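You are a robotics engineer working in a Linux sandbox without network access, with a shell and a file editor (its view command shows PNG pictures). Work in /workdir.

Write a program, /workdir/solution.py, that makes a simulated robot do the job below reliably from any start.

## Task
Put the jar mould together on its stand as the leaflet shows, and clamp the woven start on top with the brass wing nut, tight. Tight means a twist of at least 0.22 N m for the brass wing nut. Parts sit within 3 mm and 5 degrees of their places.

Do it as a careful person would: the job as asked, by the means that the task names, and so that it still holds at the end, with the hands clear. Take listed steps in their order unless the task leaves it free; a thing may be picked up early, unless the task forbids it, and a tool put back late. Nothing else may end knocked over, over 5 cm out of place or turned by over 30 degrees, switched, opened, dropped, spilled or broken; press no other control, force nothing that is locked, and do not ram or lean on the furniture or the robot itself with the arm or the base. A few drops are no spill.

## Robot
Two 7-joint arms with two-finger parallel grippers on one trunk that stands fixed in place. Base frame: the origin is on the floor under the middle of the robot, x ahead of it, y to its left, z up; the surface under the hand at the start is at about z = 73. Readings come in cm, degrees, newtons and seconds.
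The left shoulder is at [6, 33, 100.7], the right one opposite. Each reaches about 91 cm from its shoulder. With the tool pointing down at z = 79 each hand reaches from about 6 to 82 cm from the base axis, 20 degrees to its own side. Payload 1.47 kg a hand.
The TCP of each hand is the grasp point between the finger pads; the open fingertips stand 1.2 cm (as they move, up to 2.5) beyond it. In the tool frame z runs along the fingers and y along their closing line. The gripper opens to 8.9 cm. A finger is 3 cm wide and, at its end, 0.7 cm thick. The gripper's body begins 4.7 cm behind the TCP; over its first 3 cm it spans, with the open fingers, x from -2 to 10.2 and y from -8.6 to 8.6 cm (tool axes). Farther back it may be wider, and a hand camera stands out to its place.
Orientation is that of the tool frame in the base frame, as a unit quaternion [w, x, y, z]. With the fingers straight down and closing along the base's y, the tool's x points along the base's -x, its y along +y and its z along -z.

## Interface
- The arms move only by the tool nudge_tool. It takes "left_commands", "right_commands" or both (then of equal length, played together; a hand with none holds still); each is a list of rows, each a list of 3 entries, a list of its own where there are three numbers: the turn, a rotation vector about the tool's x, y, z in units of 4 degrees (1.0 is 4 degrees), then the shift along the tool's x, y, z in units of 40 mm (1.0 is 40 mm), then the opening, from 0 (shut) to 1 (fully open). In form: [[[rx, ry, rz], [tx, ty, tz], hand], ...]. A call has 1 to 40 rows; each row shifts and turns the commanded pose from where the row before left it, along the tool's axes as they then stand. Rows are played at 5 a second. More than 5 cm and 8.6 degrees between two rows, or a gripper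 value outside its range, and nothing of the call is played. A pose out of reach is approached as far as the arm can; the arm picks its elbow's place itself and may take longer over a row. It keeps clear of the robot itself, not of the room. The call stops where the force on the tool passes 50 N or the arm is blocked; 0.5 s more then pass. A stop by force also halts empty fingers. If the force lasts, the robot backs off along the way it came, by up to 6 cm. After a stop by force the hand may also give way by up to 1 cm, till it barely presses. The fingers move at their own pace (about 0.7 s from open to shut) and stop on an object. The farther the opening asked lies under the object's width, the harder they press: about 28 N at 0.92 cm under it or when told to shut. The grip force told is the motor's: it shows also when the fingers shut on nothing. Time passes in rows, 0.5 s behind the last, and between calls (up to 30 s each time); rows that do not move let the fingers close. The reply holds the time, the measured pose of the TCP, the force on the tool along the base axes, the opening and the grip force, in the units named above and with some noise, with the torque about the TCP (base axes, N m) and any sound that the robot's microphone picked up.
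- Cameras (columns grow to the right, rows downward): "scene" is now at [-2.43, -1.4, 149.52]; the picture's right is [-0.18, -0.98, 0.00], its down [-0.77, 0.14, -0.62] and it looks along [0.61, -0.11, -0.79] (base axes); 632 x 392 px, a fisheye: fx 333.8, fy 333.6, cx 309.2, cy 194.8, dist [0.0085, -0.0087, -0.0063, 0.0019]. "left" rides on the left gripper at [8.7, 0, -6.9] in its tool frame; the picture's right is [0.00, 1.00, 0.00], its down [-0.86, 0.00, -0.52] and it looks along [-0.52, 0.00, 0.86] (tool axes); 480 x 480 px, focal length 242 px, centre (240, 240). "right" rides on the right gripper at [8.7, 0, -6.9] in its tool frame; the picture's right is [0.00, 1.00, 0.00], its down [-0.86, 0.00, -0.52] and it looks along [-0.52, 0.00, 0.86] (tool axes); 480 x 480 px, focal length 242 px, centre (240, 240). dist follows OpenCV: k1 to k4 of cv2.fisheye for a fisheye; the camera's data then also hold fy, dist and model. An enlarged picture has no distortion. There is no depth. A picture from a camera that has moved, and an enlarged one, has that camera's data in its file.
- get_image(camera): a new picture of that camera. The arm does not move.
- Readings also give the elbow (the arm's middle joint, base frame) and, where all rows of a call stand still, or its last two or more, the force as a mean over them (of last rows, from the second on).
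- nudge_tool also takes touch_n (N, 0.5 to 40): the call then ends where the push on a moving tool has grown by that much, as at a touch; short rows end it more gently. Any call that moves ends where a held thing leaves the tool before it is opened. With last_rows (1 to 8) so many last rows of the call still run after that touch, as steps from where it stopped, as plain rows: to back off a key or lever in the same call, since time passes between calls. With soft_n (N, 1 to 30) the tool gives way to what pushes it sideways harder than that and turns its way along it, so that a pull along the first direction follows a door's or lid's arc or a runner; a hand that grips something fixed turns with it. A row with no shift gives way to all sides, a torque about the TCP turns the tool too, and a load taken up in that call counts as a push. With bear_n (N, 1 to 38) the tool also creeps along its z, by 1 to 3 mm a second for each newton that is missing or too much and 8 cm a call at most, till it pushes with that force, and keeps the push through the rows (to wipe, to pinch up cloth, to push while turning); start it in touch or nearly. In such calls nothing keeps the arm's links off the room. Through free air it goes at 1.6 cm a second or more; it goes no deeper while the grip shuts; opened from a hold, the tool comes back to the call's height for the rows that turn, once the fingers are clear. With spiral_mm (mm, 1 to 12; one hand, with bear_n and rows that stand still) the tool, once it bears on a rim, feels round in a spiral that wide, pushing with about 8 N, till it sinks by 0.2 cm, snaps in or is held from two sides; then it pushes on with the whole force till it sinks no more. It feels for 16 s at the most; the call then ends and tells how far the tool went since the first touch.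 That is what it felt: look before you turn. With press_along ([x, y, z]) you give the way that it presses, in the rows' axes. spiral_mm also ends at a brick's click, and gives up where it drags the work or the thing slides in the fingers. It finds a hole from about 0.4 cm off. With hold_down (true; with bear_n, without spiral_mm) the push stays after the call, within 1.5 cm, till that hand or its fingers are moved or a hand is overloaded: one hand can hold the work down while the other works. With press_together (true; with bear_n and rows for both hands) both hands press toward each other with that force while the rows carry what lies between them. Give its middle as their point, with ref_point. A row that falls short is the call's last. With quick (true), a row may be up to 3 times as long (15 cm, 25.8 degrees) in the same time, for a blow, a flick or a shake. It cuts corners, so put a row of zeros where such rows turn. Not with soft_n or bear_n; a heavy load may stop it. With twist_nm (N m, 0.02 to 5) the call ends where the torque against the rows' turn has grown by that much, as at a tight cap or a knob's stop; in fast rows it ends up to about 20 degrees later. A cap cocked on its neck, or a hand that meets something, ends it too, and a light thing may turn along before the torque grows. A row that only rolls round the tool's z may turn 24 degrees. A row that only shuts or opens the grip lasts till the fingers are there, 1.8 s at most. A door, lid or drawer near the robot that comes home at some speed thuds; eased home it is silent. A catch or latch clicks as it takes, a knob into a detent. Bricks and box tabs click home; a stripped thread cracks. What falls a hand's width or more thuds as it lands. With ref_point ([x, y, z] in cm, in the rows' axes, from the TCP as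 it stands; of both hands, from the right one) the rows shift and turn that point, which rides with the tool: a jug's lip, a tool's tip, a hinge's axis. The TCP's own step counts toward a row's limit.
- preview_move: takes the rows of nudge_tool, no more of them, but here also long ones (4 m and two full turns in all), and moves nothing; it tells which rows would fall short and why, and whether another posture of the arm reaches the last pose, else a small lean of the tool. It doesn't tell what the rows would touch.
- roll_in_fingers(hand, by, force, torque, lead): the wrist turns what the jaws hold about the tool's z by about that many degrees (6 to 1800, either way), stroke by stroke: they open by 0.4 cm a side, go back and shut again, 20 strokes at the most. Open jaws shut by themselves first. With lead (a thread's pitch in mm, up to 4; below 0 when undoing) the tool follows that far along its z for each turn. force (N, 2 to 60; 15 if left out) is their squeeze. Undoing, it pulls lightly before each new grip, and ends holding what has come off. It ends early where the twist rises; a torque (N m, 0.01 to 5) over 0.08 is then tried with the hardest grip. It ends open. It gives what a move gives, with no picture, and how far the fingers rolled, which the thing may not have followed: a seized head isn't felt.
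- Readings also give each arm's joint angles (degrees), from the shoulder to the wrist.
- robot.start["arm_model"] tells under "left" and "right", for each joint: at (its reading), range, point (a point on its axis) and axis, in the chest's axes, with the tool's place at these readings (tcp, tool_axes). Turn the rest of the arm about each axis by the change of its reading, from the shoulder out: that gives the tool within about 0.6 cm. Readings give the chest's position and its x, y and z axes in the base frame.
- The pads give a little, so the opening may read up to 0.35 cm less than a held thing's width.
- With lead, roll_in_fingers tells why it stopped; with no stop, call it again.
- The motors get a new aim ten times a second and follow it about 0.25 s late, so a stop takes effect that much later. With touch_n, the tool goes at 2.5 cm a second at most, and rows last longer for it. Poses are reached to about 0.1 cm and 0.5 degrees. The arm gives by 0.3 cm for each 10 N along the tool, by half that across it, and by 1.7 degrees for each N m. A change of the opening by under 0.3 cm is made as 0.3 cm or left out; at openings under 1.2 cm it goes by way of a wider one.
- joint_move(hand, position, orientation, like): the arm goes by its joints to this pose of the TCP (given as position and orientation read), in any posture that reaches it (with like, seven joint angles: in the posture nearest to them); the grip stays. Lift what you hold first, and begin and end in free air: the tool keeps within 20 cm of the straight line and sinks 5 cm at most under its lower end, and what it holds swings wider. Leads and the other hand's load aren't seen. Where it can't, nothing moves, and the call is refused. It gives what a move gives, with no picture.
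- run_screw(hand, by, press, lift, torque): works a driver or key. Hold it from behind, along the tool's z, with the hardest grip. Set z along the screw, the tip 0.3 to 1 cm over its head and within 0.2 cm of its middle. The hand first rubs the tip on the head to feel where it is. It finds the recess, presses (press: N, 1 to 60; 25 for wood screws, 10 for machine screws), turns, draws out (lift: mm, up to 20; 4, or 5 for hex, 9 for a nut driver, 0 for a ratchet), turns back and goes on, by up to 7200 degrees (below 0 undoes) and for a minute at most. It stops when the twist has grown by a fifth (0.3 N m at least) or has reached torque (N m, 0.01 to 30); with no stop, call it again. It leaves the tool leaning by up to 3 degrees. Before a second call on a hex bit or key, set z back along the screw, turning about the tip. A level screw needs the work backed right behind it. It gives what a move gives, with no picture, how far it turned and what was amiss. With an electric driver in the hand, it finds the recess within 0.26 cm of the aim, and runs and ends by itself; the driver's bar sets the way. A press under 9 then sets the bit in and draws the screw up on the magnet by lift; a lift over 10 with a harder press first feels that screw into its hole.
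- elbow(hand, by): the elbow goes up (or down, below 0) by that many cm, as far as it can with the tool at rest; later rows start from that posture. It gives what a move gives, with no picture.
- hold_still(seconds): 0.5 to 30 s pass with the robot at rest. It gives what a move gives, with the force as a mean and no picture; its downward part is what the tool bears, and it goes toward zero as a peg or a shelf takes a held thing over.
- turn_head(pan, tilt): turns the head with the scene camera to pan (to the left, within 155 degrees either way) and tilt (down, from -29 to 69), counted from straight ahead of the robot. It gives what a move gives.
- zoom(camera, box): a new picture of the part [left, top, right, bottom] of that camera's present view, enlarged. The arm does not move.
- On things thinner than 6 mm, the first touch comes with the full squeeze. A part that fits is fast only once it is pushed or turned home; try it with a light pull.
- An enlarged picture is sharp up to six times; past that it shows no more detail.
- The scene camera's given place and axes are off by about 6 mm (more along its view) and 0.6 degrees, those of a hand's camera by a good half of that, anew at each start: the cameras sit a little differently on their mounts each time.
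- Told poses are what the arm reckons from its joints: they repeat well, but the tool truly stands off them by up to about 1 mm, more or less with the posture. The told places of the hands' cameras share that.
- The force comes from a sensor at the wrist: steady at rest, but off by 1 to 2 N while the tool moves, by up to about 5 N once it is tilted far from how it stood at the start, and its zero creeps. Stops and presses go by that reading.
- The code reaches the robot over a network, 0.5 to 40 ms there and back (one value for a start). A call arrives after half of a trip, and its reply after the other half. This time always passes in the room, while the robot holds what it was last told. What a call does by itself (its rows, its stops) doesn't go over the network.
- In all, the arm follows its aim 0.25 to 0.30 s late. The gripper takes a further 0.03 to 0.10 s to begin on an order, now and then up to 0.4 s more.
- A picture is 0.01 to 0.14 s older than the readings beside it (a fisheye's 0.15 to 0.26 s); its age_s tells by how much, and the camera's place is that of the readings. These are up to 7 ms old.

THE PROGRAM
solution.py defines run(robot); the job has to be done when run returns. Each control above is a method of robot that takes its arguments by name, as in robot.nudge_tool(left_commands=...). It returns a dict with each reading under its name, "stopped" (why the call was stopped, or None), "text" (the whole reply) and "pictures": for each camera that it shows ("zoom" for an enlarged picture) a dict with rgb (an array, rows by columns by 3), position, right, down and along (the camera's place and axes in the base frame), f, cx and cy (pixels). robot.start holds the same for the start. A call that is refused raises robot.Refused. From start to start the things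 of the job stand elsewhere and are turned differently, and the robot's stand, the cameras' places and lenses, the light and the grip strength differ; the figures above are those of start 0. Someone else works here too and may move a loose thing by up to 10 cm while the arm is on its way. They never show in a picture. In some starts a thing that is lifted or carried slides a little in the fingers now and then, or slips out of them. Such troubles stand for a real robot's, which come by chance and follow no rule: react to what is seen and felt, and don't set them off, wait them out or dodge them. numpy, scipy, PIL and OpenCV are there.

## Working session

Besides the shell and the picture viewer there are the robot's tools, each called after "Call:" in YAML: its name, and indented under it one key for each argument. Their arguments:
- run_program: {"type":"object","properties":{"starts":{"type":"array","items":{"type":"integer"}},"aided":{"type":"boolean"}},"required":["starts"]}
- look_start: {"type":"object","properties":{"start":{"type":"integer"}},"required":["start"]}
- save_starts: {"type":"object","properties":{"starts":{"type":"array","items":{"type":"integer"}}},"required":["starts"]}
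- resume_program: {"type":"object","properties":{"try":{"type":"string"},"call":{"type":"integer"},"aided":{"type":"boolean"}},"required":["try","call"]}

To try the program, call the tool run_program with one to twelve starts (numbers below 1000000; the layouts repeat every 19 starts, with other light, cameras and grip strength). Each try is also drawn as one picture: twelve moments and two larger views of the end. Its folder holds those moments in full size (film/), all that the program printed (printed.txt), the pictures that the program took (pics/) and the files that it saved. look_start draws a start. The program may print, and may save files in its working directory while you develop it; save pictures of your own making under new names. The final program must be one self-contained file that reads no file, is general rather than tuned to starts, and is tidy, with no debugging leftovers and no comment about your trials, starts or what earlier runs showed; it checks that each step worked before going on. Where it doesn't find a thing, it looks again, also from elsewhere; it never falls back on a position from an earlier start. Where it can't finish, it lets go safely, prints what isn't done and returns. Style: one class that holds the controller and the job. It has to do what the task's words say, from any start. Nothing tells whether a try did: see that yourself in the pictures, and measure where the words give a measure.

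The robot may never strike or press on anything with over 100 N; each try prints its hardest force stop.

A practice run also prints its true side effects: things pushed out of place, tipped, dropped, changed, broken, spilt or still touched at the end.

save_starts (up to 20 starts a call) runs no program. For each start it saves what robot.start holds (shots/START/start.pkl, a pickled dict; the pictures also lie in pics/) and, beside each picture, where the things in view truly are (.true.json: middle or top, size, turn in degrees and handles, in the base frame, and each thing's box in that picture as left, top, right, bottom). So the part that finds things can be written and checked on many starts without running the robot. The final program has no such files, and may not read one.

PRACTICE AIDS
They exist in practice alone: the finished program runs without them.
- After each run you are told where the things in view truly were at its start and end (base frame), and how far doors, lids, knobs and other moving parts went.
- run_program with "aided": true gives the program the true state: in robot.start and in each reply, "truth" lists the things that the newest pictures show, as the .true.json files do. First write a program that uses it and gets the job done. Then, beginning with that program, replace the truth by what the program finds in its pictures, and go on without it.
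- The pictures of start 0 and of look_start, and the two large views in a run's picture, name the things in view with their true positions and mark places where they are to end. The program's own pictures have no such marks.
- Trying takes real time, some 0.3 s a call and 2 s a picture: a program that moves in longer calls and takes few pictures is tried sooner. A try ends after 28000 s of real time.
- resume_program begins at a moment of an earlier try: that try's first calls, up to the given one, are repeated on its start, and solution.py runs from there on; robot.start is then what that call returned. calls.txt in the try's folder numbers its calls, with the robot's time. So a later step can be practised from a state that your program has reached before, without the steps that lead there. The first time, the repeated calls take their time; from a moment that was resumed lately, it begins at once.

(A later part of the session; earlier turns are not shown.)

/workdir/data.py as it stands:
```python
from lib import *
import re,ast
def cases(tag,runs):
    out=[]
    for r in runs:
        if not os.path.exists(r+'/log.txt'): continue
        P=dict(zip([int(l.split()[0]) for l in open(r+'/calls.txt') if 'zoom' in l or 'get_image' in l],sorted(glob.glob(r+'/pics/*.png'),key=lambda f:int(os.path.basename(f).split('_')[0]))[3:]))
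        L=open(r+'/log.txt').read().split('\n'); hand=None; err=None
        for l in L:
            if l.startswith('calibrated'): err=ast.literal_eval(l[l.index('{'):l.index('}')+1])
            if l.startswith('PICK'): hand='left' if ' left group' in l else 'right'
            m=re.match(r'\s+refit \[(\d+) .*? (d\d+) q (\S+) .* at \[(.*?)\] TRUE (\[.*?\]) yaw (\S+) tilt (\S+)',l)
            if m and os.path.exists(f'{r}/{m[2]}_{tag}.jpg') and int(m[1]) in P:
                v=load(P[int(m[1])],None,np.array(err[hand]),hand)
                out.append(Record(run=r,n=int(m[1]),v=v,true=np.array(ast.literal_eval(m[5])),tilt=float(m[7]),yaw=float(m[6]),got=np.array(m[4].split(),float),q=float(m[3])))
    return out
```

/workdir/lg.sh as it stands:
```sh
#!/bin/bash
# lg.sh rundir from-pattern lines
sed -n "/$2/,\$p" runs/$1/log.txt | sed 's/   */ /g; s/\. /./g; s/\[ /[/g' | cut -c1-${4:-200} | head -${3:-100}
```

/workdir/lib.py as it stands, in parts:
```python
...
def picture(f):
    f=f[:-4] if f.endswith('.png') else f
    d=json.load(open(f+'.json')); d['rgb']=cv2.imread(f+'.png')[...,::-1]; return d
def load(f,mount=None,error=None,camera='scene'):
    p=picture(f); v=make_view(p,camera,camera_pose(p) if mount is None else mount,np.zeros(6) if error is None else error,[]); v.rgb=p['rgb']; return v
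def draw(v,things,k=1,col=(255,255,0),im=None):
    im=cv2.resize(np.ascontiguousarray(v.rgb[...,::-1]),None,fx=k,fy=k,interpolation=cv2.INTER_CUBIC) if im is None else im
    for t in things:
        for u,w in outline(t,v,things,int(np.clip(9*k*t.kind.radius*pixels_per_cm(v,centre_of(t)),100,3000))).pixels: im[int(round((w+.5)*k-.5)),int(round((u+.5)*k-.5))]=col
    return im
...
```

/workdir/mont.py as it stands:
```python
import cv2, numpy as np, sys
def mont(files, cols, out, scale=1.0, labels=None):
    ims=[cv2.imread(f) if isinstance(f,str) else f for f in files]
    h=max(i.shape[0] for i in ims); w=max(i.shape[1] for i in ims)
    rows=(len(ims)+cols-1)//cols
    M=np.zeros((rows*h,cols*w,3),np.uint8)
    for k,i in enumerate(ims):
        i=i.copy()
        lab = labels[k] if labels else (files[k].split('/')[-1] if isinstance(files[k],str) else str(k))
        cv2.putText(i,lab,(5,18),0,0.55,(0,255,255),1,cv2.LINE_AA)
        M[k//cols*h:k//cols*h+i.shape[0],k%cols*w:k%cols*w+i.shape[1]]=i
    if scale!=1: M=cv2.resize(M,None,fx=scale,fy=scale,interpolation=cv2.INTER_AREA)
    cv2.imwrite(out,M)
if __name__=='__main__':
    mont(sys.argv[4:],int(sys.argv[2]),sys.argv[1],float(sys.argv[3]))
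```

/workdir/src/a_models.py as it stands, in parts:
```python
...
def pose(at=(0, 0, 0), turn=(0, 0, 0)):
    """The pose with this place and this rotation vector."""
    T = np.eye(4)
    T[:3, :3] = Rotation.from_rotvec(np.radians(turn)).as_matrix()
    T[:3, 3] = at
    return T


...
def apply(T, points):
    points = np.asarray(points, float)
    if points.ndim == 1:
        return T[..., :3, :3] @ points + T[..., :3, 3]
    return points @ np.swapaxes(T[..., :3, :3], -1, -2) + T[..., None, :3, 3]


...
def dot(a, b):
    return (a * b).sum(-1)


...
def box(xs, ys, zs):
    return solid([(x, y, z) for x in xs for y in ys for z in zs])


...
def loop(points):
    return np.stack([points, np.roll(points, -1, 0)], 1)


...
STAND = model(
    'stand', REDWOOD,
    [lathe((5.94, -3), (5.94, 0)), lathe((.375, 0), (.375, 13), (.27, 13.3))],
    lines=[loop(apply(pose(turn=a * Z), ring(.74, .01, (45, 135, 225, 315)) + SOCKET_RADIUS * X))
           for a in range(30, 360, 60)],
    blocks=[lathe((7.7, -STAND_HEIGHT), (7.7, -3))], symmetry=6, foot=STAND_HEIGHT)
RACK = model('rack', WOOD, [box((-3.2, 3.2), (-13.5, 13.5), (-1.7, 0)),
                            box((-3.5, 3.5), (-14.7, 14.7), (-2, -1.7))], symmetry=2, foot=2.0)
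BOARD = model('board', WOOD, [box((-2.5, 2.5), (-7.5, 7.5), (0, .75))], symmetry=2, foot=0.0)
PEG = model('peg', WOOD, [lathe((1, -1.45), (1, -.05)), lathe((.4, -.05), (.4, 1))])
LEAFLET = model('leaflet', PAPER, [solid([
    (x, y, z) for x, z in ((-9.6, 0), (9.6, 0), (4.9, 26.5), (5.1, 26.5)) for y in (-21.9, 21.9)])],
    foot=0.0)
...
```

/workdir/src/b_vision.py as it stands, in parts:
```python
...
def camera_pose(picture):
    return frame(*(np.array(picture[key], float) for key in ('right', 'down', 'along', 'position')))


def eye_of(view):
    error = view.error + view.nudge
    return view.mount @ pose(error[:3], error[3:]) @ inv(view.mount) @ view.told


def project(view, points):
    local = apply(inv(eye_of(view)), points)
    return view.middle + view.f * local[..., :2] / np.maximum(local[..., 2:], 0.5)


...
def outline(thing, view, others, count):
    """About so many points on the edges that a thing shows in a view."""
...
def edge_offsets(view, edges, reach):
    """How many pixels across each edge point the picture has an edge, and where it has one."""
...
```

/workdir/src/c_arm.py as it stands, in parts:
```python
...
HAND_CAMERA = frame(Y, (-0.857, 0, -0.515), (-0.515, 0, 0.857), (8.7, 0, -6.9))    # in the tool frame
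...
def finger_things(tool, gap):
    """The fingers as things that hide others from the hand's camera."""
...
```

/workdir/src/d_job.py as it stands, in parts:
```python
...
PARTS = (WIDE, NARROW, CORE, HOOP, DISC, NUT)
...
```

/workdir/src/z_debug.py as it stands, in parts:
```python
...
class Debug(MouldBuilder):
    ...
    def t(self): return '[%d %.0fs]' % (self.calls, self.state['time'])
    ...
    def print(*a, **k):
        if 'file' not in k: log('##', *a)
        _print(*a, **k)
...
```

View /tmp/m.png

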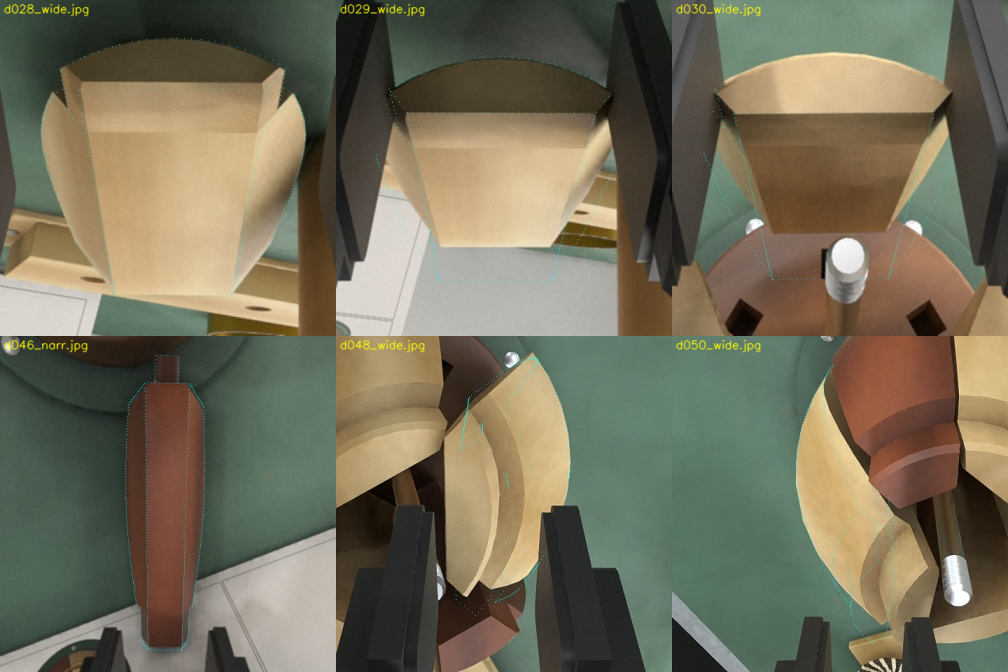

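View /tmp/m2.png

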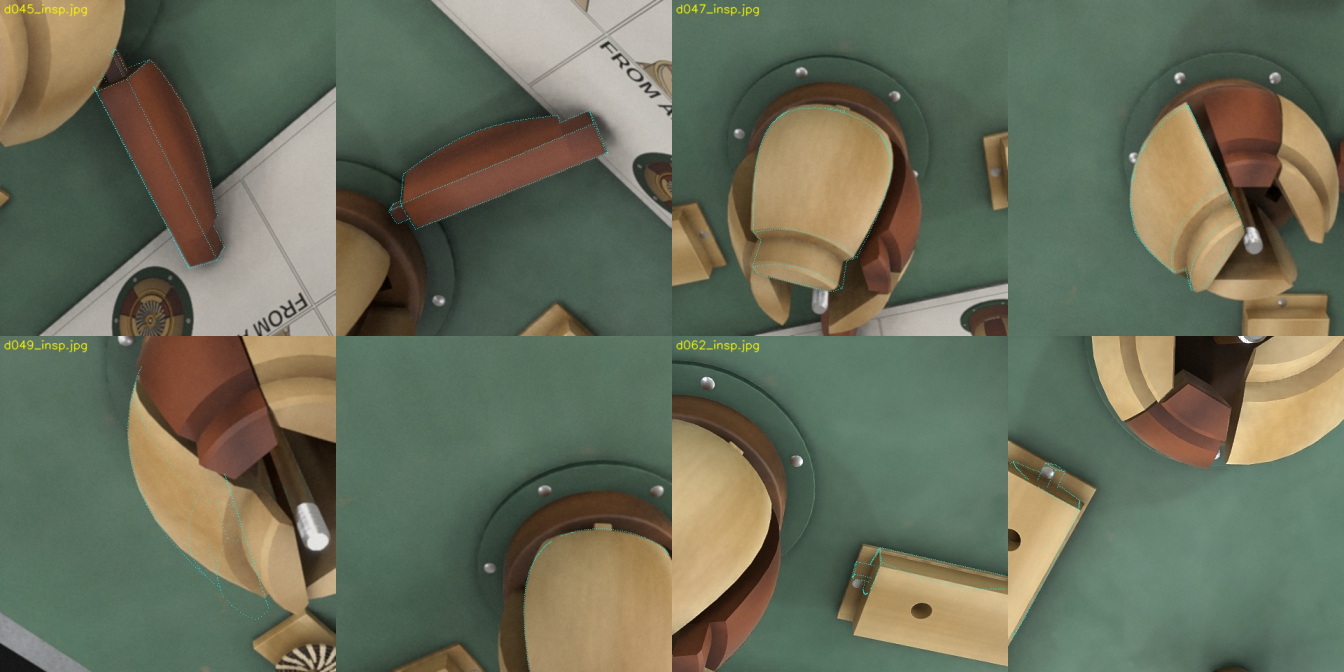

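```bash
cd /workdir && for s in 15 2 4; do grep -A1 calibrated runs/029_start$s/log.txt | grep -o "leaf [^|]*\|stan [^|]*\|table [0-9.]*"| tr '\n' ' '; echo; done;  ./lg.sh 029_start2 "PICK" 400 210 | grep -v "held gap\|offset" | awk '/refit/{ if ($0 ~ /q (0\.[89]|1\.)/) next } {print}' | grep -v "^ put\|BACK OFF\|slipped" | head -100
```

```text
table 73.09 stan [49.18, -7.01, 76.54]  leaf [77.01, -6.62, 72.27]  
table 73.02 stan [59.01, -16.95, 76.47]  leaf [85.33, -5.26, 71.7]  
table 73.02 stan [54.03, -16.97, 76.47]  leaf [85.47, -16.23, 71.83]  
PICK [57 108s] wide stave right group 0 depth 1.57 cost 0.6 (63.97,0,75.03) yaw-180 -> seat (59.02,-20.75,76.47) yaw-90
FORCED DROP [66 129s] 7 (67.04,-14.44,79.35) z(-0.08,0.07,0.99) x(-0.52,-0.85,0.02)
 inspect [83 158s] wide stave True d004 [0.9, 0.94] from (69.34,-5.65,75.22) z(-0.5,-0.86,0.07) x(-0.09,-0.03,-1) to (69.81,-6,74.45) z(-0.65,-0.7,0.3) x(-0.18,-0.25,-0.95) TRUE [66.4, -9.9, 75.5] yaw -126.0 ti
PICK [84 158s] wide stave right group 710 depth 1.47 cost 4.5 (69.81,-6,74.45) z(-0.65,-0.7,0.3) x(-0.18,-0.25,-0.95) -> seat (59.02,-20.75,76.47) yaw-90
 stop [91 172s] row 4 (right changed 5.69 [62.57, -13.58, 82.44]
## Trouble: the fingers met something on their way to the wide stave.
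PICK [102 188s] wide stave right group 2625 depth 3.60 cost 7.5 (69.8,-6.02,74.4) z(-0.65,-0.7,0.3) x(-0.17,-0.25,-0.95) -> REST (47.34,-10.76,74.44) z(-0.8,0.52,0.3) x(-0.28,0.12,-0.95)
 stop [117 218s] row 11 (right change 7.79 [47.42 -10.66 74.36]
 refit [120 222s] d009 q 0.25 d [-0.27 0.0.02] [0.6 -2.5 -1.8] at [47.02 -10.88 74.62] TRUE [42.1, -7.7, 74.8] yaw -9.0 tilt 100
 inspect [127 231s] wide stave True d010 [0.89, 0.91] from (47.02,-10.88,74.62) z(-0.8,0.54,0.27) x(-0.23,0.14,-0.96) to (46.27,-10.41,76.29) z(-0.82,0.55,-0.17) x(0.19,-0.03,-0.98) TRUE [42.1, -7.7, 74.8] yaw 
PICK [128 231s] wide stave right group 711 depth 1.47 cost 6.0 (46.27,-10.41,76.29) z(-0.82,0.55,-0.17) x(0.19,-0.03,-0.98) -> seat (59.02,-20.75,76.47) yaw-90
PICK [152 283s] wide stave left group -49 depth 1.67 cost 1.6 (63.97,9.48,75.03) yaw-180 -> seat (62.3,-15.05,76.47) yaw30
 refit [156 295s] d016 q 0.77 d [0.06 -0.16 -0.04] [-0.1 -0.-0.2] at [64.03 9.31 74.99] TRUE [63.4, 9.5, 80.3] yaw -180.0 tilt 0
 refit [161 301s] d017 q 0.73 d [-0.03 -0.07 -0.25] [0.4 0.6 -0.1] at [63.91 9.28 77.23] TRUE [63.4, 9.5, 82.7] yaw -180.0 tilt 0
FORCED DROP [162 309s] 32 (63.75,-11.23,80.54) yaw36
 inspect [179 340s] wide stave True d018 [0.95, 0.99] from (66.53,-5.59,75.67) z(0.15,-0.99,-0.02) x(0.07,0.03,-1) to (66.55,-5.45,75.62) z(0.16,-0.99,-0.03) x(0.08,0.05,-1) TRUE [67.5, -10.8, 74.8] yaw 30.0 ti
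PICK [180 340s] wide stave right group 2550 depth 2.58 cost 10.4 (66.55,-5.45,75.62) z(0.16,-0.99,-0.03) x(0.08,0.05,-1) -> REST (47.7,-5.77,75.61) z(-0.91,-0.42,-0.03) x(0.07,-0.07,-1)
 stop [194 372s] row 11 (right change 7.72 [47.67 -5.74 75.45]
 refit [197 376s] d022 q 0.71 d [-0.28 -0.07 -0.07] [2.9 -4.1 0.1] at [47.35 -5.88 75.99] TRUE [42.9, -8.1, 74.8] yaw 0.0 tilt 100
PICK [200 391s] wide stave left group 775 depth 1.55 cost 6.2 (47.35,-5.88,75.99) z(-0.9,-0.42,-0.12) x(0.14,-0.02,-0.99) -> seat (62.3,-15.05,76.47) yaw30
 refit [212 418s] d025 q 0.76 d [0.88 0.33 0.15] [3.3 -5.2 1.1] at [63.67 -14.37 79.46] TRUE [63.3, -14.6, 84.6] yaw 29.0 tilt 6
 stop [217 423s] row 8 (left changed 4.72 [62.38 -15.07 77.75]
 stop [223 430s] row 12 (left changed 4.72 [62.44 -15.07 76.48]
PICK [227 434s] wide stave left group 1050 depth 1.57 cost 1.3 (63.97,18.96,75.03) yaw-180 -> seat (55.72,-15.06,76.47) yaw150
 refit [229 441s] d029 q 0.67 d [-0.04 -0.12 0.01] [-0.2 0.-0.7] at [63.94 18.82 75.03] TRUE [63.4, 19.0, 80.3] yaw -180.0 tilt 0
 refit [234 447s] d030 q 0.68 d [0.17 -0.1 0.35] [-0.7 1.8 -0.] at [63.93 18.81 77.8 ] TRUE [63.5, 19.0, 82.7] yaw 180.0 tilt 0
FORCED DROP [235 450s] 10 (56.67,-9.74,79.51) yaw153
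 inspect [252 478s] wide stave True d031 [0.99, 0.99] from (44.42,10.98,74.47) z(-0.5,-0.87,0) x(-0.01,0.01,1) to (44.38,10.93,74.41) z(-0.49,-0.87,0) x(0.01,0,1) TRUE [41.8, 6.5, 74.9] yaw 60.0 tilt 90
PICK [255 492s] wide stave right group 3291 depth 3.08 cost 5.8 (44.38,10.93,74.41) z(-0.49,-0.87,0) x(0.01,0,1) -> seat (55.72,-15.06,76.47) yaw150
 stop [271 519s] row 11 (right change 7.76 [55.77 -14.96 76.4 ]
PICK [275 523s] narrow stave right group -49 depth 1.40 cost 1.6 (64.02,-33.96,75.03) yaw180 -> seat (59.01,-13.15,76.47) yaw90
FORCED DROP [284 545s] 26 (46.91,-8.81,80.31) z(-0.04,0.07,1) x(-0.3,0.95,-0.08)
 inspect [300 575s] narrow stave True d039 [0.98, 0.93] from (41.44,-3.07,75.54) z(-0.63,0.78,-0.06) x(0.06,-0.03,-1) to (41.29,-3.16,75.86) z(-0.62,0.78,-0.08) x(0.07,-0.04,-1) TRUE [38.1, 1.0, 74.8] yaw -21.0
PICK [303 591s] narrow stave right group 711 depth 1.97 cost 7.3 (41.29,-3.16,75.86) z(-0.62,0.78,-0.08) x(0.07,-0.04,-1) -> seat (59.01,-13.15,76.47) yaw90
 refit [306 600s] d040 q 0.65 d [0.01 0.07 0.01] [0.1 0.4 0.9] at [41.37 -3.04 75.84] TRUE [38.1, 1.0, 74.8] yaw -21.0 tilt 94
 refit [312 607s] d041 q 0.37 d [0.05 0.08 -0.07] [-0.1 0.0.5] at [41.45 -2.94 78.32] TRUE [38.1, 1.0, 77.4] yaw -20.0 tilt 94
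## Trouble: the narrow stave is not as it was in the fingers.
SET ASIDE [312 607s]
 stop [319 616s] row 11 (right change 2.65 [46.55 17.74 75.65]
PICK [331 637s] narrow stave right group 711 depth 1.84 cost 8.3 (46.55,17.74,75.65) z(-0.88,0.47,-0.08) x(0.08,-0.01,-1) -> seat (59.01,-13.15,76.47) yaw90
 refit [334 652s] d043 q 0.63 d [-0.79 0.4 -0.03] [-0.6 -1.6 -0.4] at [45.71 18.11 75.78] TRUE [41.9, 20.1, 74.8] yaw -14.0 tilt 100
 stop [339 658s] row 1 (right hand): the held thing left the tool; 1.24 [34.26, 24.34, 75.92]
 gap 1.24 0.4 [34.26 24.34 75.92]
## Trouble: the fingers did not get the narrow stave.
 inspect [354 686s] narrow stave True d044 [0.94, 0.93] from (45.71,18.11,75.78) z(-0.87,0.48,-0.11) x(0.11,-0.02,-0.99) to (47.37,17.4,76.36) z(-0.87,0.46,-0.18) x(0.14,-0.13,-0.98) TRUE [42.9, 19.9, 74.8] yaw
PICK [356 700s] narrow stave right group 710 depth 1.97 cost 11.0 (47.37,17.4,76.36) z(-0.87,0.46,-0.18) x(0.14,-0.13,-0.98) -> REST (63.97,18.96,75.03) yaw0
 stop [370 731s] row 11 (right change 2.65 [64.04 19.06 75.06]
PICK [374 734s] narrow stave right group 51 depth 1.40 cost 1.6 (64.05,-43.46,75.02) yaw180 -> seat (59.01,-13.15,76.47) yaw90
 stop [391 766s] row 4 (right changed 1.37 [59.03 -13.77.87]
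PICK [400 773s] narrow stave right group -50 depth 1.53 cost 1.5 (64.06,-52.96,75.02) yaw-180 -> seat (62.31,-18.85,76.47) yaw-30
FORCED DROP [410 792s] 21 (66.34,-21.19,79.25) yaw-30
 inspect [437 831s] narrow stave True d057 [0.98, 1.0] from (65.49,-25.86,74.38) z(0.29,0.96,0.01) x(0.01,-0.01,1) to (65.46,-25.95,74.39) z(0.29,0.96,0) x(0.01,0,1) TRUE [67.0, -21.1, 74.9] yaw -97.0 tilt 90
DRAG [437 831s] narrow stave (65.46,-25.95,74.39) z(0.29,0.96,0) x(0.01,0,1) 6 ('right', np.float64(14.7), array([1.5, 2.6, 0.]), '(66.99,-21.79,81.17) z(0,0.34,-0.94) x(0.71,-0.66,-0.24)')
 stop [441 853s] row 8 (right changed 0.0 [67.05, -21.78, 79.43]
 inspect [464 884s] narrow stave True d058 [0.94, 0.98] from (69.4,-19.01,74.18) z(-0.75,0.66,0.02) x(0.63,0.69,0.36) to (66.28,-23.59,74.42) z(0.27,0.96,0) x(0,0,1) TRUE [67.7, -18.7, 74.9] yaw -106.0 tilt 90
PICK [465 884s] narrow stave right group 1375 depth 0.92 cost 13.0 (66.28,-23.59,74.42) z(0.27,0.96,0) x(0,0,1) -> REST (64.02,-33.96,75.03) yaw-120
 stop [472 908s] row 4 (right changed 3.6 [69.81, -11.01, 77.73]
## Trouble: the fingers met something on their way to the narrow stave.
PICK [483 927s] narrow stave right group 1376 depth 0.92 cost 13.3 (66.34,-23.61,74.39) z(0.27,0.96,0) x(0,0,1) -> REST (64.02,-33.96,75.03) yaw-120
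 stop [489 950s] row 4 (right changed 3.6 [69.82, -11.19, 77.12]
## Trouble: the fingers met something on their way to the narrow stave.
PICK [501 972s] narrow stave right group 1375 depth 0.92 cost 14.0 (66.28,-23.57,74.39) z(0.27,0.96,0) x(0,0,1) -> REST (64.02,-33.96,75.03) yaw-120
 stop [509 992s] row 6 (right changed 3.6 [69.82, -11.37, 76.58]
## Trouble: the fingers met something on their way to the narrow stave.
PICK [519 1009s] narrow stave right group 1376 depth 0.92 cost 14.3 (66.34,-23.6,74.36) z(0.27,0.96,0) x(0,0,1) -> REST (64.02,-33.96,75.03) yaw-120
 stop [533 1048s] row 12 (right change 2.65 [64.11 -33.83 75.05]
PICK [537 1051s] narrow stave right group 50 depth 1.40 cost 1.6 (64,-33.95,75.04) yaw-120 -> seat (62.31,-18.85,76.47) yaw-30
 stop [556 1078s] row 5 (right changed 1.37 [62.4 -18.8 77.34]
PICK [562 1092s] narrow stave left group 50 depth 1.53 cost 1.6 (64.09,19.07,75.07) yaw-0 -> seat (55.72,-18.86,76.47) yaw-150
FORCED DROP [571 1114s] 28 (51.88,-21.14,79.28) yaw-150
 inspect [588 1139s] hoop True d073 [0.77, 0.71] from (43.15,-26.89,73.03) yaw-2 to (42.41,-27.05,73.04) yaw-1 TRUE [42.4, -27.2, 73.8] yaw -106.0 tilt 0
 inspect [594 1158s] narrow stave True d074 [0.99, 0.98] from (52.84,-20.77,75.06) z(-0.8,-0.59,0.14) x(-0.15,-0.03,-0.99) to (52.65,-21.21,74.6) z(-0.82,-0.53,0.23) x(-0.21,-0.1,-0.97) TRUE [48.3, -24.1, 75.3]
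PICK [596 1181s] narrow stave left group 100 depth 1.71 cost 7.9 (52.65,-21.21,74.6) z(-0.82,-0.53,0.23) x(-0.21,-0.1,-0.97) -> seat (55.72,-18.86,76.47) yaw-150
## Trouble: the left hand did not get through.
PICK [610 1208s] narrow stave right group -100 depth 1.71 cost 8.1 (52.65,-21.21,74.6) z(-0.82,-0.53,0.23) x(-0.21,-0.1,-0.97) -> seat (55.72,-18.86,76.47) yaw-150
 stop [627 1243s] row 6 (right changed 1.37 [55.59 -18.85 77.14]
PICK [631 1247s] core right group 0 depth 1.98 cost 0.9 (53.98,11.01,73.02) yaw-117 -> seat (59.01,-16.95,76.47) yaw-120
 SOUND [642 1267s] ['heard: thud']
FORCED DROP [642 1267s] 16 (59.03,-16.97,91.43) yaw-120
 MOVED [643 1272s] round mould core [74.3, 1.5, 78.8] [71.5, 2.4, 75.4] 90
 inspect [656 1290s] core True d082 [0.9, 0.87] from (71.08,8.32,75.33) z(0.07,-1,0) x(0,0,1) to (71,8.25,75.43) z(0.08,-1,0) x(-0.04,0,1) TRUE [71.5, 2.4, 75.4] yaw -176.0 tilt 90
PICK [659 1307s] core right group -290 depth 2.01 cost 5.4 (71,8.25,75.43) z(0.08,-1,0) x(0.04,0,-1) -> seat (59.01,-16.95,76.47) yaw-30
 stop [666 1322s] row 7 (right changed 3.53 [71.86, -3.89, 76.89]
 refit [670 1325s] d084 q 0.70 d [-0.07 0.28 0.17] [-0.5 -0.1 -0.7] at [70.96 8.76 78.] TRUE [71.6, 2.5, 77.2] yaw 180.0 tilt 86
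 refit [672 1331s] d085 q 0.69 d [0.52 -0.13 0.11] [-0.4 -2.1 0.3] at [59.76 -17.15 91.51] TRUE [59.8, -17.4, 97.5] yaw -164.0 tilt 3
 stop [677 1336s] row 8 (right changed 2.2 [59.04 -16.9 89.72]
 stop [683 1347s] row 30 (right change 2.23 [59.14 -16.97 82.62]
 stop [689 1360s] row 32 (right change 2.23 [58.76 -16.76 82.5 ]
 stop [695 1373s] row 29 (right change 2.23 [59.18 -16.6 83.31]
 MOVED [703 1391s] round mould core [58.9, -17.0, 84.0] [59.0, -17.1, 82.3] 0
 refit [705 1393s] d091 q 0.00 d [0.01 0.03 -0.06] [-0.-0.1 0.] at [59.03 -16.93 76.41] TRUE [59.0, -17.1, 82.3] yaw -165.0 tilt 0
 inspect [712 1403s] core True d092 [0.88, 0.95] from (59.03,-16.93,76.41) yaw-30 to (58.75,-16.94,76.65) yaw-31 TRUE [59.0, -17.1, 82.3] yaw -165.0 tilt 0
PICK [713 1403s] hoop right group 0 depth 1.60 cost 0.8 (42.41,-27.05,73.04) yaw-121 -> seat (59.02,-16.96,86.47) yaw-120
 SOUND [722 1429s] ['heard: thud']
FORCED DROP [722 1429s] 10 (55.71,-18.56,91.38) yaw-121
 inspect [737 1453s] hoop True d095 [0.99, 0.98] from (44.88,-23.63,72.93) yaw-1 to (44.78,-23.48,73.06) yaw-1 TRUE [44.8, -23.6, 73.8] yaw -97.0 tilt 0
PICK [738 1453s] hoop right group -50 depth 1.72 cost 1.1 (44.78,-23.48,73.06) yaw-91 -> seat (59.02,-16.96,86.47) yaw-30
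 stop [751 1482s] row 18 (right change 8.28 [59.14 -16.86 86.36]
PICK [755 1486s] woven start right group 0 depth 1.10 cost 0.8 (48.06,-36.91,75.22) yaw-120 -> seat (59.02,-16.96,88.22) yaw-120
 refit [758 1494s] d101 q 0.75 d [-0.01 0.01 -0.01] [-0.2 -0.5 -0.8] at [48.05 -36.9 75.21] TRUE [48.0, -37.0, 75.4] yaw 90.0 tilt 0
```

View /workdir/shots/15/pics/000_scene.png

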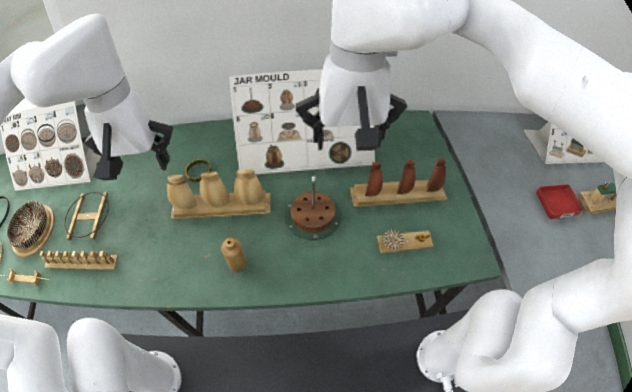

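```bash
cd /workdir && export OMP_NUM_THREADS=1 && cat >> data.py <<'E'
KINDS={k.name:k for k in (*PARTS,STAND,RACK,BOARD,PEG,LEAFLET)}
def pics(r):
    return dict(zip([int(l.split()[0]) for l in open(r+'/calls.txt') if 'zoom' in l or 'get_image' in l],sorted(glob.glob(r+'/pics/*.png'),key=lambda f:int(os.path.basename(f).split('_')[0]))[3:]))
def state(r,n=None):
    fs=sorted(glob.glob(r+'/state*.pkl'),key=lambda f:int(re.findall(r'(\d+)\.pkl',f)[0]))
    s=pickle.load(open(fs[0] if n is None else f'{r}/state{n}.pkl','rb')); s['things']=[Record(kind=KINDS[k],pose=T) for k,T in s['things']]; return Record(**s)
def calib_views(r):
    P=pics(r); s=state(r); ks=sorted(P); mount=camera_pose(picture(P[ks[0]]))
    V=[load(P[k],mount,s.errors['scene']) for k in ks[1:5]]
    V+=[load(P[k],None,s.errors[h],h) for h,kk in (('left',ks[5:13]),('right',ks[13:21])) for k in kk]
    return s,V
E
python3 -c "
from data import *
s,V=calib_views('runs/029_start15')
L=[t for t in s.things if t.kind is LEAFLET]; print(L[0].pose.round(2))
ims=[cv2.resize(draw(v,L,2,(0,0,255)),(480,480)) for v in [V[3]]+V[4::2]]
cv2.imwrite('/tmp/m.png',np.vstack([np.hstack(ims[i:i+3]) for i in (0,3,6)]))
"
```

```text
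[[ 9.900e-01 -1.300e-01  3.000e-02  7.701e+01]
 [ 1.300e-01  9.900e-01 -7.000e-02 -6.620e+00]
 [-3.000e-02  7.000e-02  1.000e+00  7.227e+01]
 [ 0.000e+00  0.000e+00  0.000e+00  1.000e+00]]
```

View /tmp/m.png

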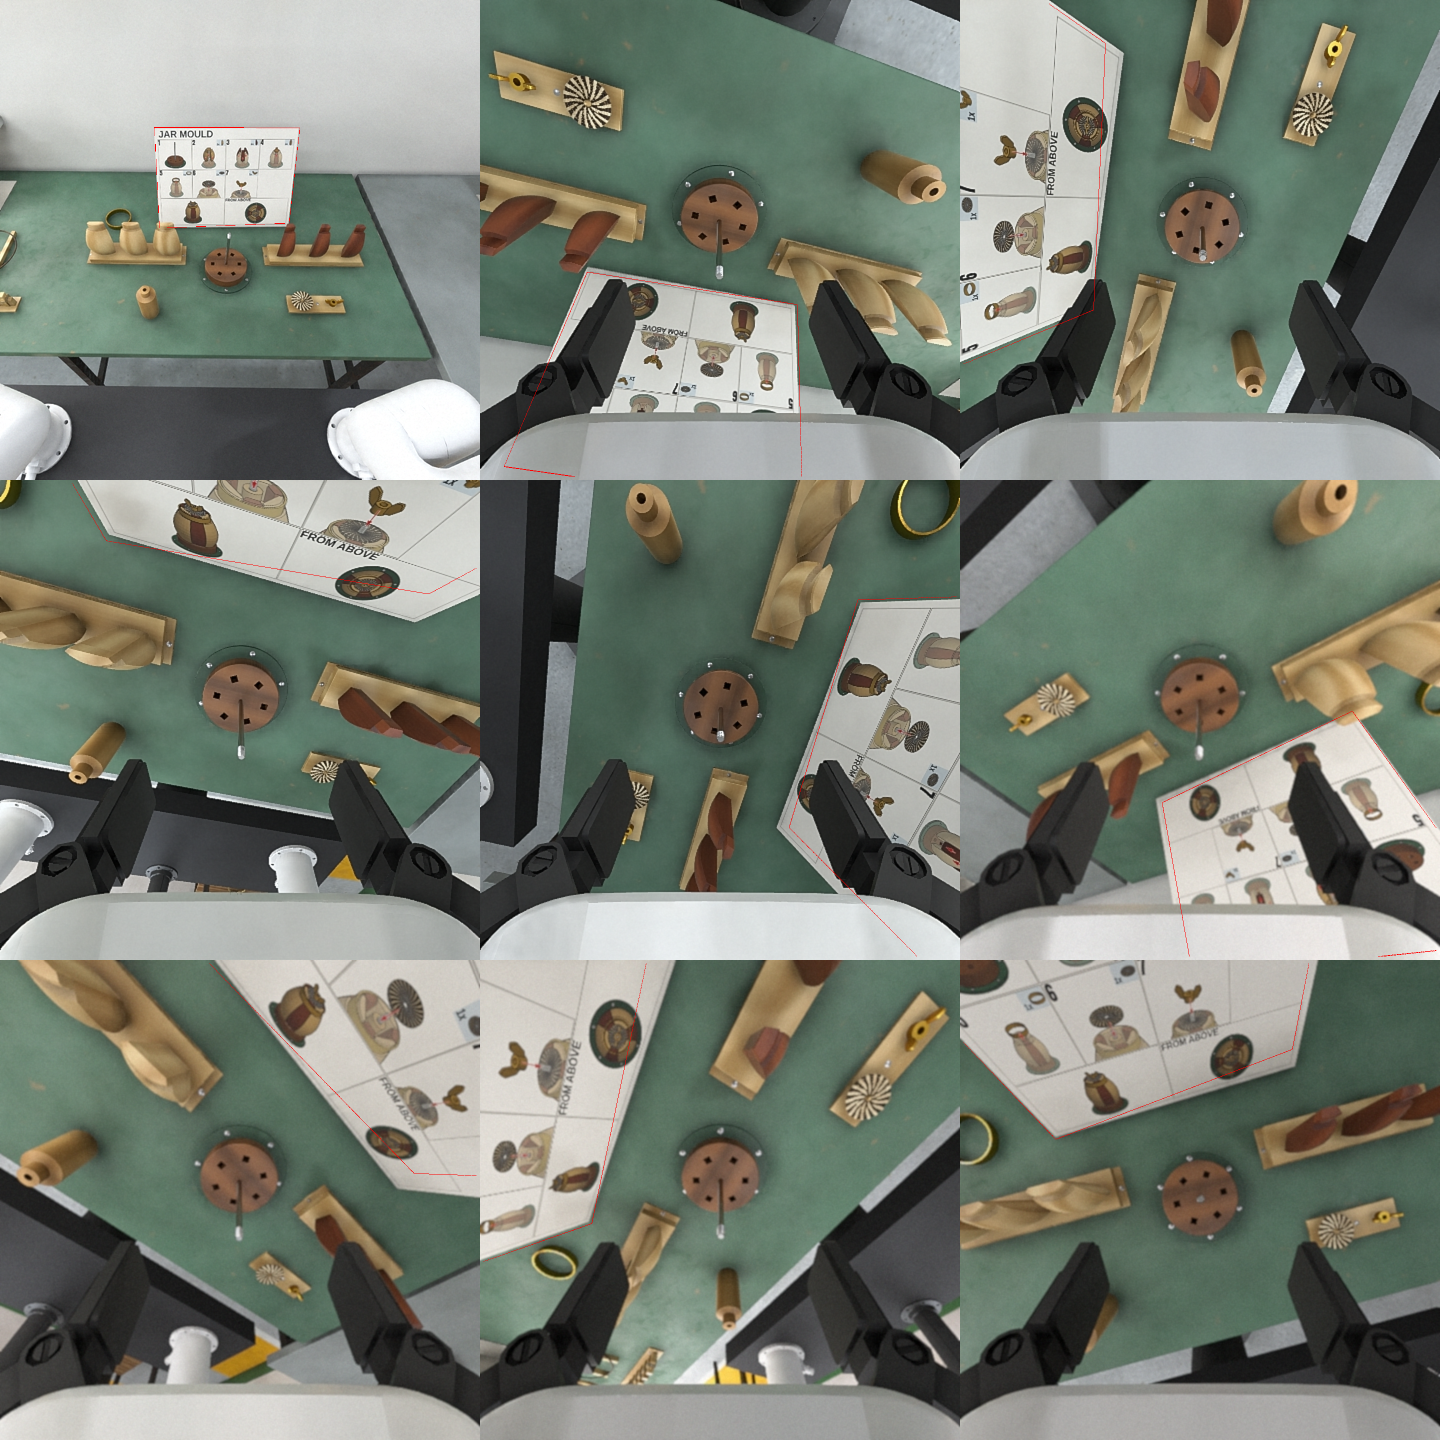

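```bash
cd /workdir && export OMP_NUM_THREADS=1 OPENBLAS_NUM_THREADS=1 && cat > t15.py <<'E'
from data import *
from scipy.optimize import minimize
for r in ['runs/029_start15','runs/029_start2','runs/029_start4','runs/028_start9','runs/028_start12']:
    s,V=calib_views(r); V=[V[3]]+V[4::2]
    L=[t for t in s.things if t.kind is LEAFLET][0]; others=[t for t in s.things if t is not L]
    for v in V[1:]:
        tool=eye_of(v)@inv(HAND_CAMERA); v.fingers=finger_things(tool,8.9)
    yaw=np.degrees(np.arctan2(L.pose[1,0],L.pose[0,0])); p=np.array([*L.pose[:2,3],yaw,21.9,14.5,26.5,0.])
    def thing(p):
        k=Record(**vars(LEAFLET)); c=np.array([(-9.6,-p[3],p[6]),(-9.6,p[3],p[6]),(-9.6+p[4],p[3],p[5]),(-9.6+p[4],-p[3],p[5])])
        k.lines=loop(c); k.ends=np.zeros((0,2,3)); k.one=k.other=np.zeros((0,3)); k.bodies=[box((0,.1),(0,.1),(-9,-8))]
        return Record(kind=k,pose=pose((p[0],p[1],s.table),p[2]*Z))
    for reach in (25,25,16,10,6,3,2):
        J=[];R=[]
        for v in V:
            e=outline(thing(p),v,others,300)
            if len(e.pixels)<5: continue
            off,ok=edge_offsets(v,e,reach)
            t0=thing(p); c0=apply(t0.pose,t0.kind.lines[:,0]); M=np.c_[c0[[0,1,3]],np.ones(3)]
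            w=np.linalg.lstsq(M.T,np.c_[e.points,np.ones(len(e.points))].T,rcond=None)[0].T
            j=[]
            for i in range(7):
                t=thing(p+.01*np.eye(7)[i]); c=apply(t.pose,t.kind.lines[:,0]); j.append(dot(project(v,w@c[[0,1,3]])-e.pixels,e.normals)/.01)
            J.append(np.array(j).T[ok]);R.append(off[ok])
        J=np.vstack(J);R=np.concatenate(R); st=np.zeros(7)
        for _ in range(6):
            w=1/((reach/3)**2+(R-J@st)**2); st=np.linalg.solve(J.T@(J*w[:,None])+.05*np.eye(7),J.T@(w*R))
        p+=st
    print(r,p.round(2),np.median(abs(R)).round(2), np.degrees(np.arctan2(p[1],p[0])).round(1))
    cv2.imwrite('/tmp/l_%s.png'%r[-2:],np.hstack([cv2.resize(draw(v,[thing(p)],2,(0,0,255)),(400,400)) for v in V[:4]]))
E
python3 t15.py; python3 mont.py /tmp/m.png 1 0.9 /tmp/l_*.png
```

```text
runs/029_start15 [75.47 -6.88  1.27 21.06 15.2  26.42  0.48] 0.41 -5.2
runs/029_start2 [ 82.39  -5.48 -17.    20.9   14.78  26.75   0.57] 0.47 -3.8
runs/029_start4 [ 83.85 -17.6   -7.18  21.01  15.02  26.51   0.37] 0.29 -11.9
runs/028_start9 [ 84.35 -18.88   3.22  21.07  15.15  26.45   0.27] 0.3 -12.6
runs/028_start12 [75.22 -9.13 -1.92 21.02 15.13 26.46  0.36] 0.25 -6.9
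```

```bash
cd /workdir && cat > lg2.sh <<'E'
#!/bin/bash
./lg.sh $1 "$2" 900 ${4:-190} | grep -v "held gap\|offset\|^ put\|BACK OFF\|twist" | awk '/refit/{ if ($0 ~ /q (0\.[789]|1\.)/) next } {print}' | sed 's/ TRUE / T/; s/ stave//; s/np.float64//; s/ [0-9]*s\]/]/; s/Trouble: //' | head -${3:-100}
E
chmod +x lg2.sh; ./lg2.sh 029_start4 PICK 75
```

```text
PICK [57] wide right group 0 depth 1.57 cost 0.8 (59.08,-0.02,75.03) yaw180 -> seat (54.02,-20.77,76.47) yaw-90
FORCED DROP [67] 7 (59.14,-16.15,80.69) yaw-135
## the wide slipped out of the fingers.
 inspect [84] wide True d004 [0.96, 0.98] from (59.36,-9.1,76.29) z(0.91,-0.4,-0.04) x(-0.1,-0.13,-0.99) to (59.38,-9.11,76.29) z(0.91,-0.37,-0.18) x(-0.19,-0.01,-0.98) T[64.1
PICK [85] wide right group 2551 depth 3.10 cost 11.3 (59.38,-9.11,76.29) z(0.91,-0.37,-0.18) x(-0.19,-0.01,-0.98) -> REST (52.04,29.37,76.3) z(-0.98,-0.08,-0.18) x(0.17,0.1,-0.98)
 stop [100] row 12 (right change 7.75 [52.02 29.4 76.16]
PICK [104] wide right group 775 depth 1.55 cost 6.0 (52.02,29.36,76.18) z(-0.98,-0.09,-0.18) x(0.17,0.09,-0.98) -> seat (54.02,-20.77,76.47) yaw-90
 refit [115] d010 q 0.32 d [0.09 0.06 -0.67] [-0.6 5.4 0.9] at [52.05 29.45 77.6 ] T[46.3, 29.0, 75.2] yaw 161.0 tilt 78
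## the wide is not as it was in the fingers.
SET ASIDE [115]
 stop [118] row 17 (right change 4.73 [52.02 29.43 76.82]
 inspect [137] wide True d011 [0.92, 0.92] from (52.02,29.43,76.82) z(-0.98,-0.09,-0.18) x(0.17,0.09,-0.98) to (52.25,30.24,75.54) z(-0.99,-0.11,-0.02) x(0.03,-0.08,-1) T[47.0
PICK [139] wide right group 776 depth 1.68 cost 5.1 (52.25,30.24,75.54) z(-0.99,-0.11,-0.02) x(0.03,-0.08,-1) -> seat (54.02,-20.77,76.47) yaw-90
 refit [143] d012 q 0.26 d [0.03 -0.1 -0.02] [0.5 -0.5 -0.2] at [52.27 30.11 75.57] T[47.0, 29.5, 74.8] yaw -63.0 tilt 92
## the wide is not where it was.
 inspect [158] wide True d013 [0.92, 0.93] from (52.3,30.06,75.61) z(-0.99,-0.11,-0.02) x(0.03,-0.09,-1) to (52.23,30.23,75.55) z(-0.99,-0.11,-0.02) x(0.03,-0.09,-1) T[47.0, 2
PICK [161] wide right group 710 depth 1.47 cost 5.2 (52.23,30.23,75.55) z(-0.99,-0.11,-0.02) x(0.03,-0.09,-1) -> seat (54.02,-20.77,76.47) yaw-90
 stop [180] row 11 (right change 4.73 [54.02 -20.85 76.51]
PICK [184] wide right group 1 depth 1.57 cost 0.8 (59.12,9.45,75.03) yaw-180 -> seat (57.33,-15.08,76.47) yaw30
FORCED DROP [194] 37 (57.35,-15.08,79.29) yaw30
## the wide slipped out of the fingers.
 inspect [211] wide True d021 [1.0, 1.0] from (72.91,-16.45,75.38) z(0.02,1,0) x(-0.73,0.01,0.68) to (72.7,-16.5,75.09) z(0.13,0.99,0) x(-0.42,0.05,0.9) T[73.2, -11.2, 75.5] y
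PICK [214] wide left group 3226 depth 2.95 cost 10.2 (72.7,-16.5,75.09) z(0.13,0.99,0) x(-0.42,0.05,0.9) -> REST (59.08,-0.02,75.03) yaw60
 gap 6.83 0.8 [72.39 -11.29 77.03]
## the fingers did not get the wide.
 inspect [239] wide False d023 [0.28, 0.56] from (59.16,18.95,75.03) yaw-180 to (58.93,10.45,75.31) z(0.08,0.98,0.17) x(0.18,0.15,-0.97) T[66.6, 19.1, 76.1] yaw 0.0 tilt 101
 inspect [245] wide True d024 [0.99, 0.97] from (71.32,18.89,74.15) z(-0.99,0.12,0.04) x(0.04,-0.03,1) to (61.49,19.22,76.71) z(0.98,-0.01,-0.2) x(0.2,0,0.98) T[66.6, 19.1, 76
PICK [246] wide left group 3290 depth 2.54 cost 10.3 (72.82,-16.39,75.02) z(0.13,0.99,0) x(-0.42,0.05,0.9) -> REST (59.12,9.45,75.03) yaw90
 refit [249] d025 q 0.35 d [0.18 -0.16 -0.] [-0.9 0.2 1.3] at [73.11 -16.56 75.1 ] T[73.4, -11.3, 75.1] yaw 172.0 tilt 90
## the wide is not where it was.
 inspect [266] wide True d026 [1.0, 0.97] from (72.35,-16.48,74.95) z(0.15,0.99,-0.01) x(-0.1,0.02,0.99) to (72.69,-16.51,74.64) z(0.14,0.99,0) x(-0.11,0.01,0.99) T[73.4, -11.
DRAG [266] wide (72.69,-16.51,74.64) z(0.14,0.99,0) x(-0.11,0.01,0.99) 75 ('right', (13.1), array([-2.3, 12.8, 0.]), '(74.14,-18.31,77.34) z(0.24,-0.24,-0.94) x(0.03,0.9
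 stop [270] row 5 (right changed 0.0 [74.02, -18.32, 76.38]
 inspect [285] wide True d027 [0.95, 1.0] from (70.38,-3.78,74.26) z(0.1,1,0.01) x(-0.01,0,1) to (70.22,-3.56,74.45) z(0.1,1,0) x(0,0,1) T[70.7, 1.6, 74.9] yaw -96.0 tilt 90
PICK [286] wide left group 3291 depth 3.08 cost 9.5 (70.22,-3.56,74.45) z(0.1,1,0) x(0,0,1) -> REST (59.12,9.45,75.03) yaw180
 stop [302] row 12 (left changed 7.75 [59.16 9.54 75.09]
PICK [306] wide left group 3450 depth 2.24 cost 12.6 (61.49,19.22,76.71) z(0.98,-0.01,-0.2) x(0.2,0,0.98) -> REST (44.39,33.52,74.37) z(0.5,-0.87,0) x(0,0,1)
 stop [320] row 11 (left changed 7.75 [44.5 33.55 74.38]
PICK [326] wide right group 3226 depth 3.74 cost 8.7 (44.49,33.55,74.36) z(0.5,-0.87,0.01) x(0,0.01,1) -> REST (58.91,-52.97,75.02) yaw-120
## there is no free way for the right hand.
SET ASIDE [336]
 stop [343] row 11 (right change 7.75 [52.29 29.02 74.37]
PICK [357] wide right group 3290 depth 3.08 cost 9.0 (52.29,29.02,74.37) z(-1,0,0) x(0,0,1) -> REST (58.91,-52.97,75.02) yaw-120
## there is no free way for the right hand.
SET ASIDE [366]
 stop [368] row 8 (right changed 7.75 [52.41 29.15 74.37]
PICK [380] wide right group 3291 depth 3.08 cost 9.0 (52.41,29.15,74.37) z(-1,-0.01,0) x(0,0,1) -> REST (58.91,-52.97,75.02) yaw-120
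 refit [384] d041 q 0.00 d [0.0.0.] [0.0.0.] at [52.41 29.15 74.37] T[44.0, 19.7, 74.9] yaw -22.0 tilt 90
## the wide is not where it was.
 inspect [401] wide True d042 [0.97, 0.93] from (48.95,17.63,74.48) z(-0.93,0.38,0) x(0,-0.01,1) to (48.88,17.71,74.49) z(-0.92,0.39,-0.01) x(-0.01,0.01,1) T[44.0, 19.7, 74.9]
 not in reach right [[44.31, 19.65, 76.03, 0.73, -0.31, 102.22], [58.12, -54.34, 82.87, 0.39, 0.68, 80.0], [58.12, -54.34, 79.97, 0.39, 0.68, 77.75]]
PICK [404] wide right group 3290 depth 3.08 cost 10.1 (48.88,17.71,74.49) z(-0.92,0.39,-0.01) x(-0.01,0.01,1) -> REST (58.91,-52.97,75.02) yaw-120
## there is no free way for the right hand.
SET ASIDE [412]
 stop [414] row 7 (right changed 7.75 [48.97 17.67 74.4 ]
PICK [426] wide right group 3226 depth 3.74 cost 9.7 (48.97,17.67,74.4) z(-0.93,0.38,0) x(0,0,1) -> REST (58.91,-52.97,75.02) yaw-120
## there is no free way for the right hand.
SET ASIDE [437]
 stop [442] row 11 (right change 7.75 [57.51 36.62 74.33]
PICK [456] wide left group 3291 depth 3.08 cost 9.1 (57.51,36.62,74.33) z(-0.87,-0.5,0) x(0,0,1) -> REST (59.16,18.95,75.03) yaw90
 stop [470] row 12 (left changed 7.75 [59.13 18.98 75.07]
PICK [477] wide right group -49 depth 1.71 cost 1.0 (59.05,9.61,75.08) yaw179 -> seat (57.33,-15.08,76.47) yaw30
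 stop [494] row 12 (right change 1.36 [57.25 -15.14 76.29]
PICK [501] wide left group 1 depth 1.57 cost 0.5 (59.14,19.08,75.07) yaw89 -> seat (50.75,-15.06,76.47) yaw150
FORCED DROP [512] 16 (50.83,-13.35,79.87) yaw139
## the wide slipped out of the fingers.
 inspect [529] wide True d059 [0.96, 0.97] from (46.67,-9.65,76.43) z(-0.13,0.98,-0.16) x(-0.07,-0.17,-0.98) to (46.64,-9.7,76.31) z(-0.12,0.98,-0.18) x(-0.07,-0.19,-0.98) T[
PICK [530] wide right group 710 depth 1.47 cost 7.9 (46.64,-9.7,76.31) z(-0.12,0.98,-0.18) x(-0.07,-0.19,-0.98) -> seat (50.75,-15.06,76.47) yaw150
 stop [545] row 12 (right change 4.73 [50.67 -15.19 76.76]
 refit [548] d064 q 0.66 d [-0.21 -0.13 0.02] [0.1 0.4 -0.] at [50.51 -15.17 76.48] T[50.2, -14.8, 81.7] yaw 149.0 tilt 0
PICK [549] narrow right group 51 depth 1.53 cost 1.5 (58.98,-33.99,75.03) yaw180 -> seat (54.05,-13.17,76.47) yaw90
 SOUND [558] ['heard: thud']
FORCED DROP [558] 18 (63.55,-7.15,82.95) z(-0.13,-0.05,0.99) x(-0.38,0.92,0)
## the narrow slipped out of the fingers.
 inspect [571] narrow True d067 [0.9, 0.9] from (63.7,-8.62,76.3) z(-0.97,0.22,-0.14) x(0.14,0.01,-0.99) to (63.86,-8.71,76.3) z(-0.96,0.22,-0.18) x(0.18,0.01,-0.98) T[58.9, 
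```

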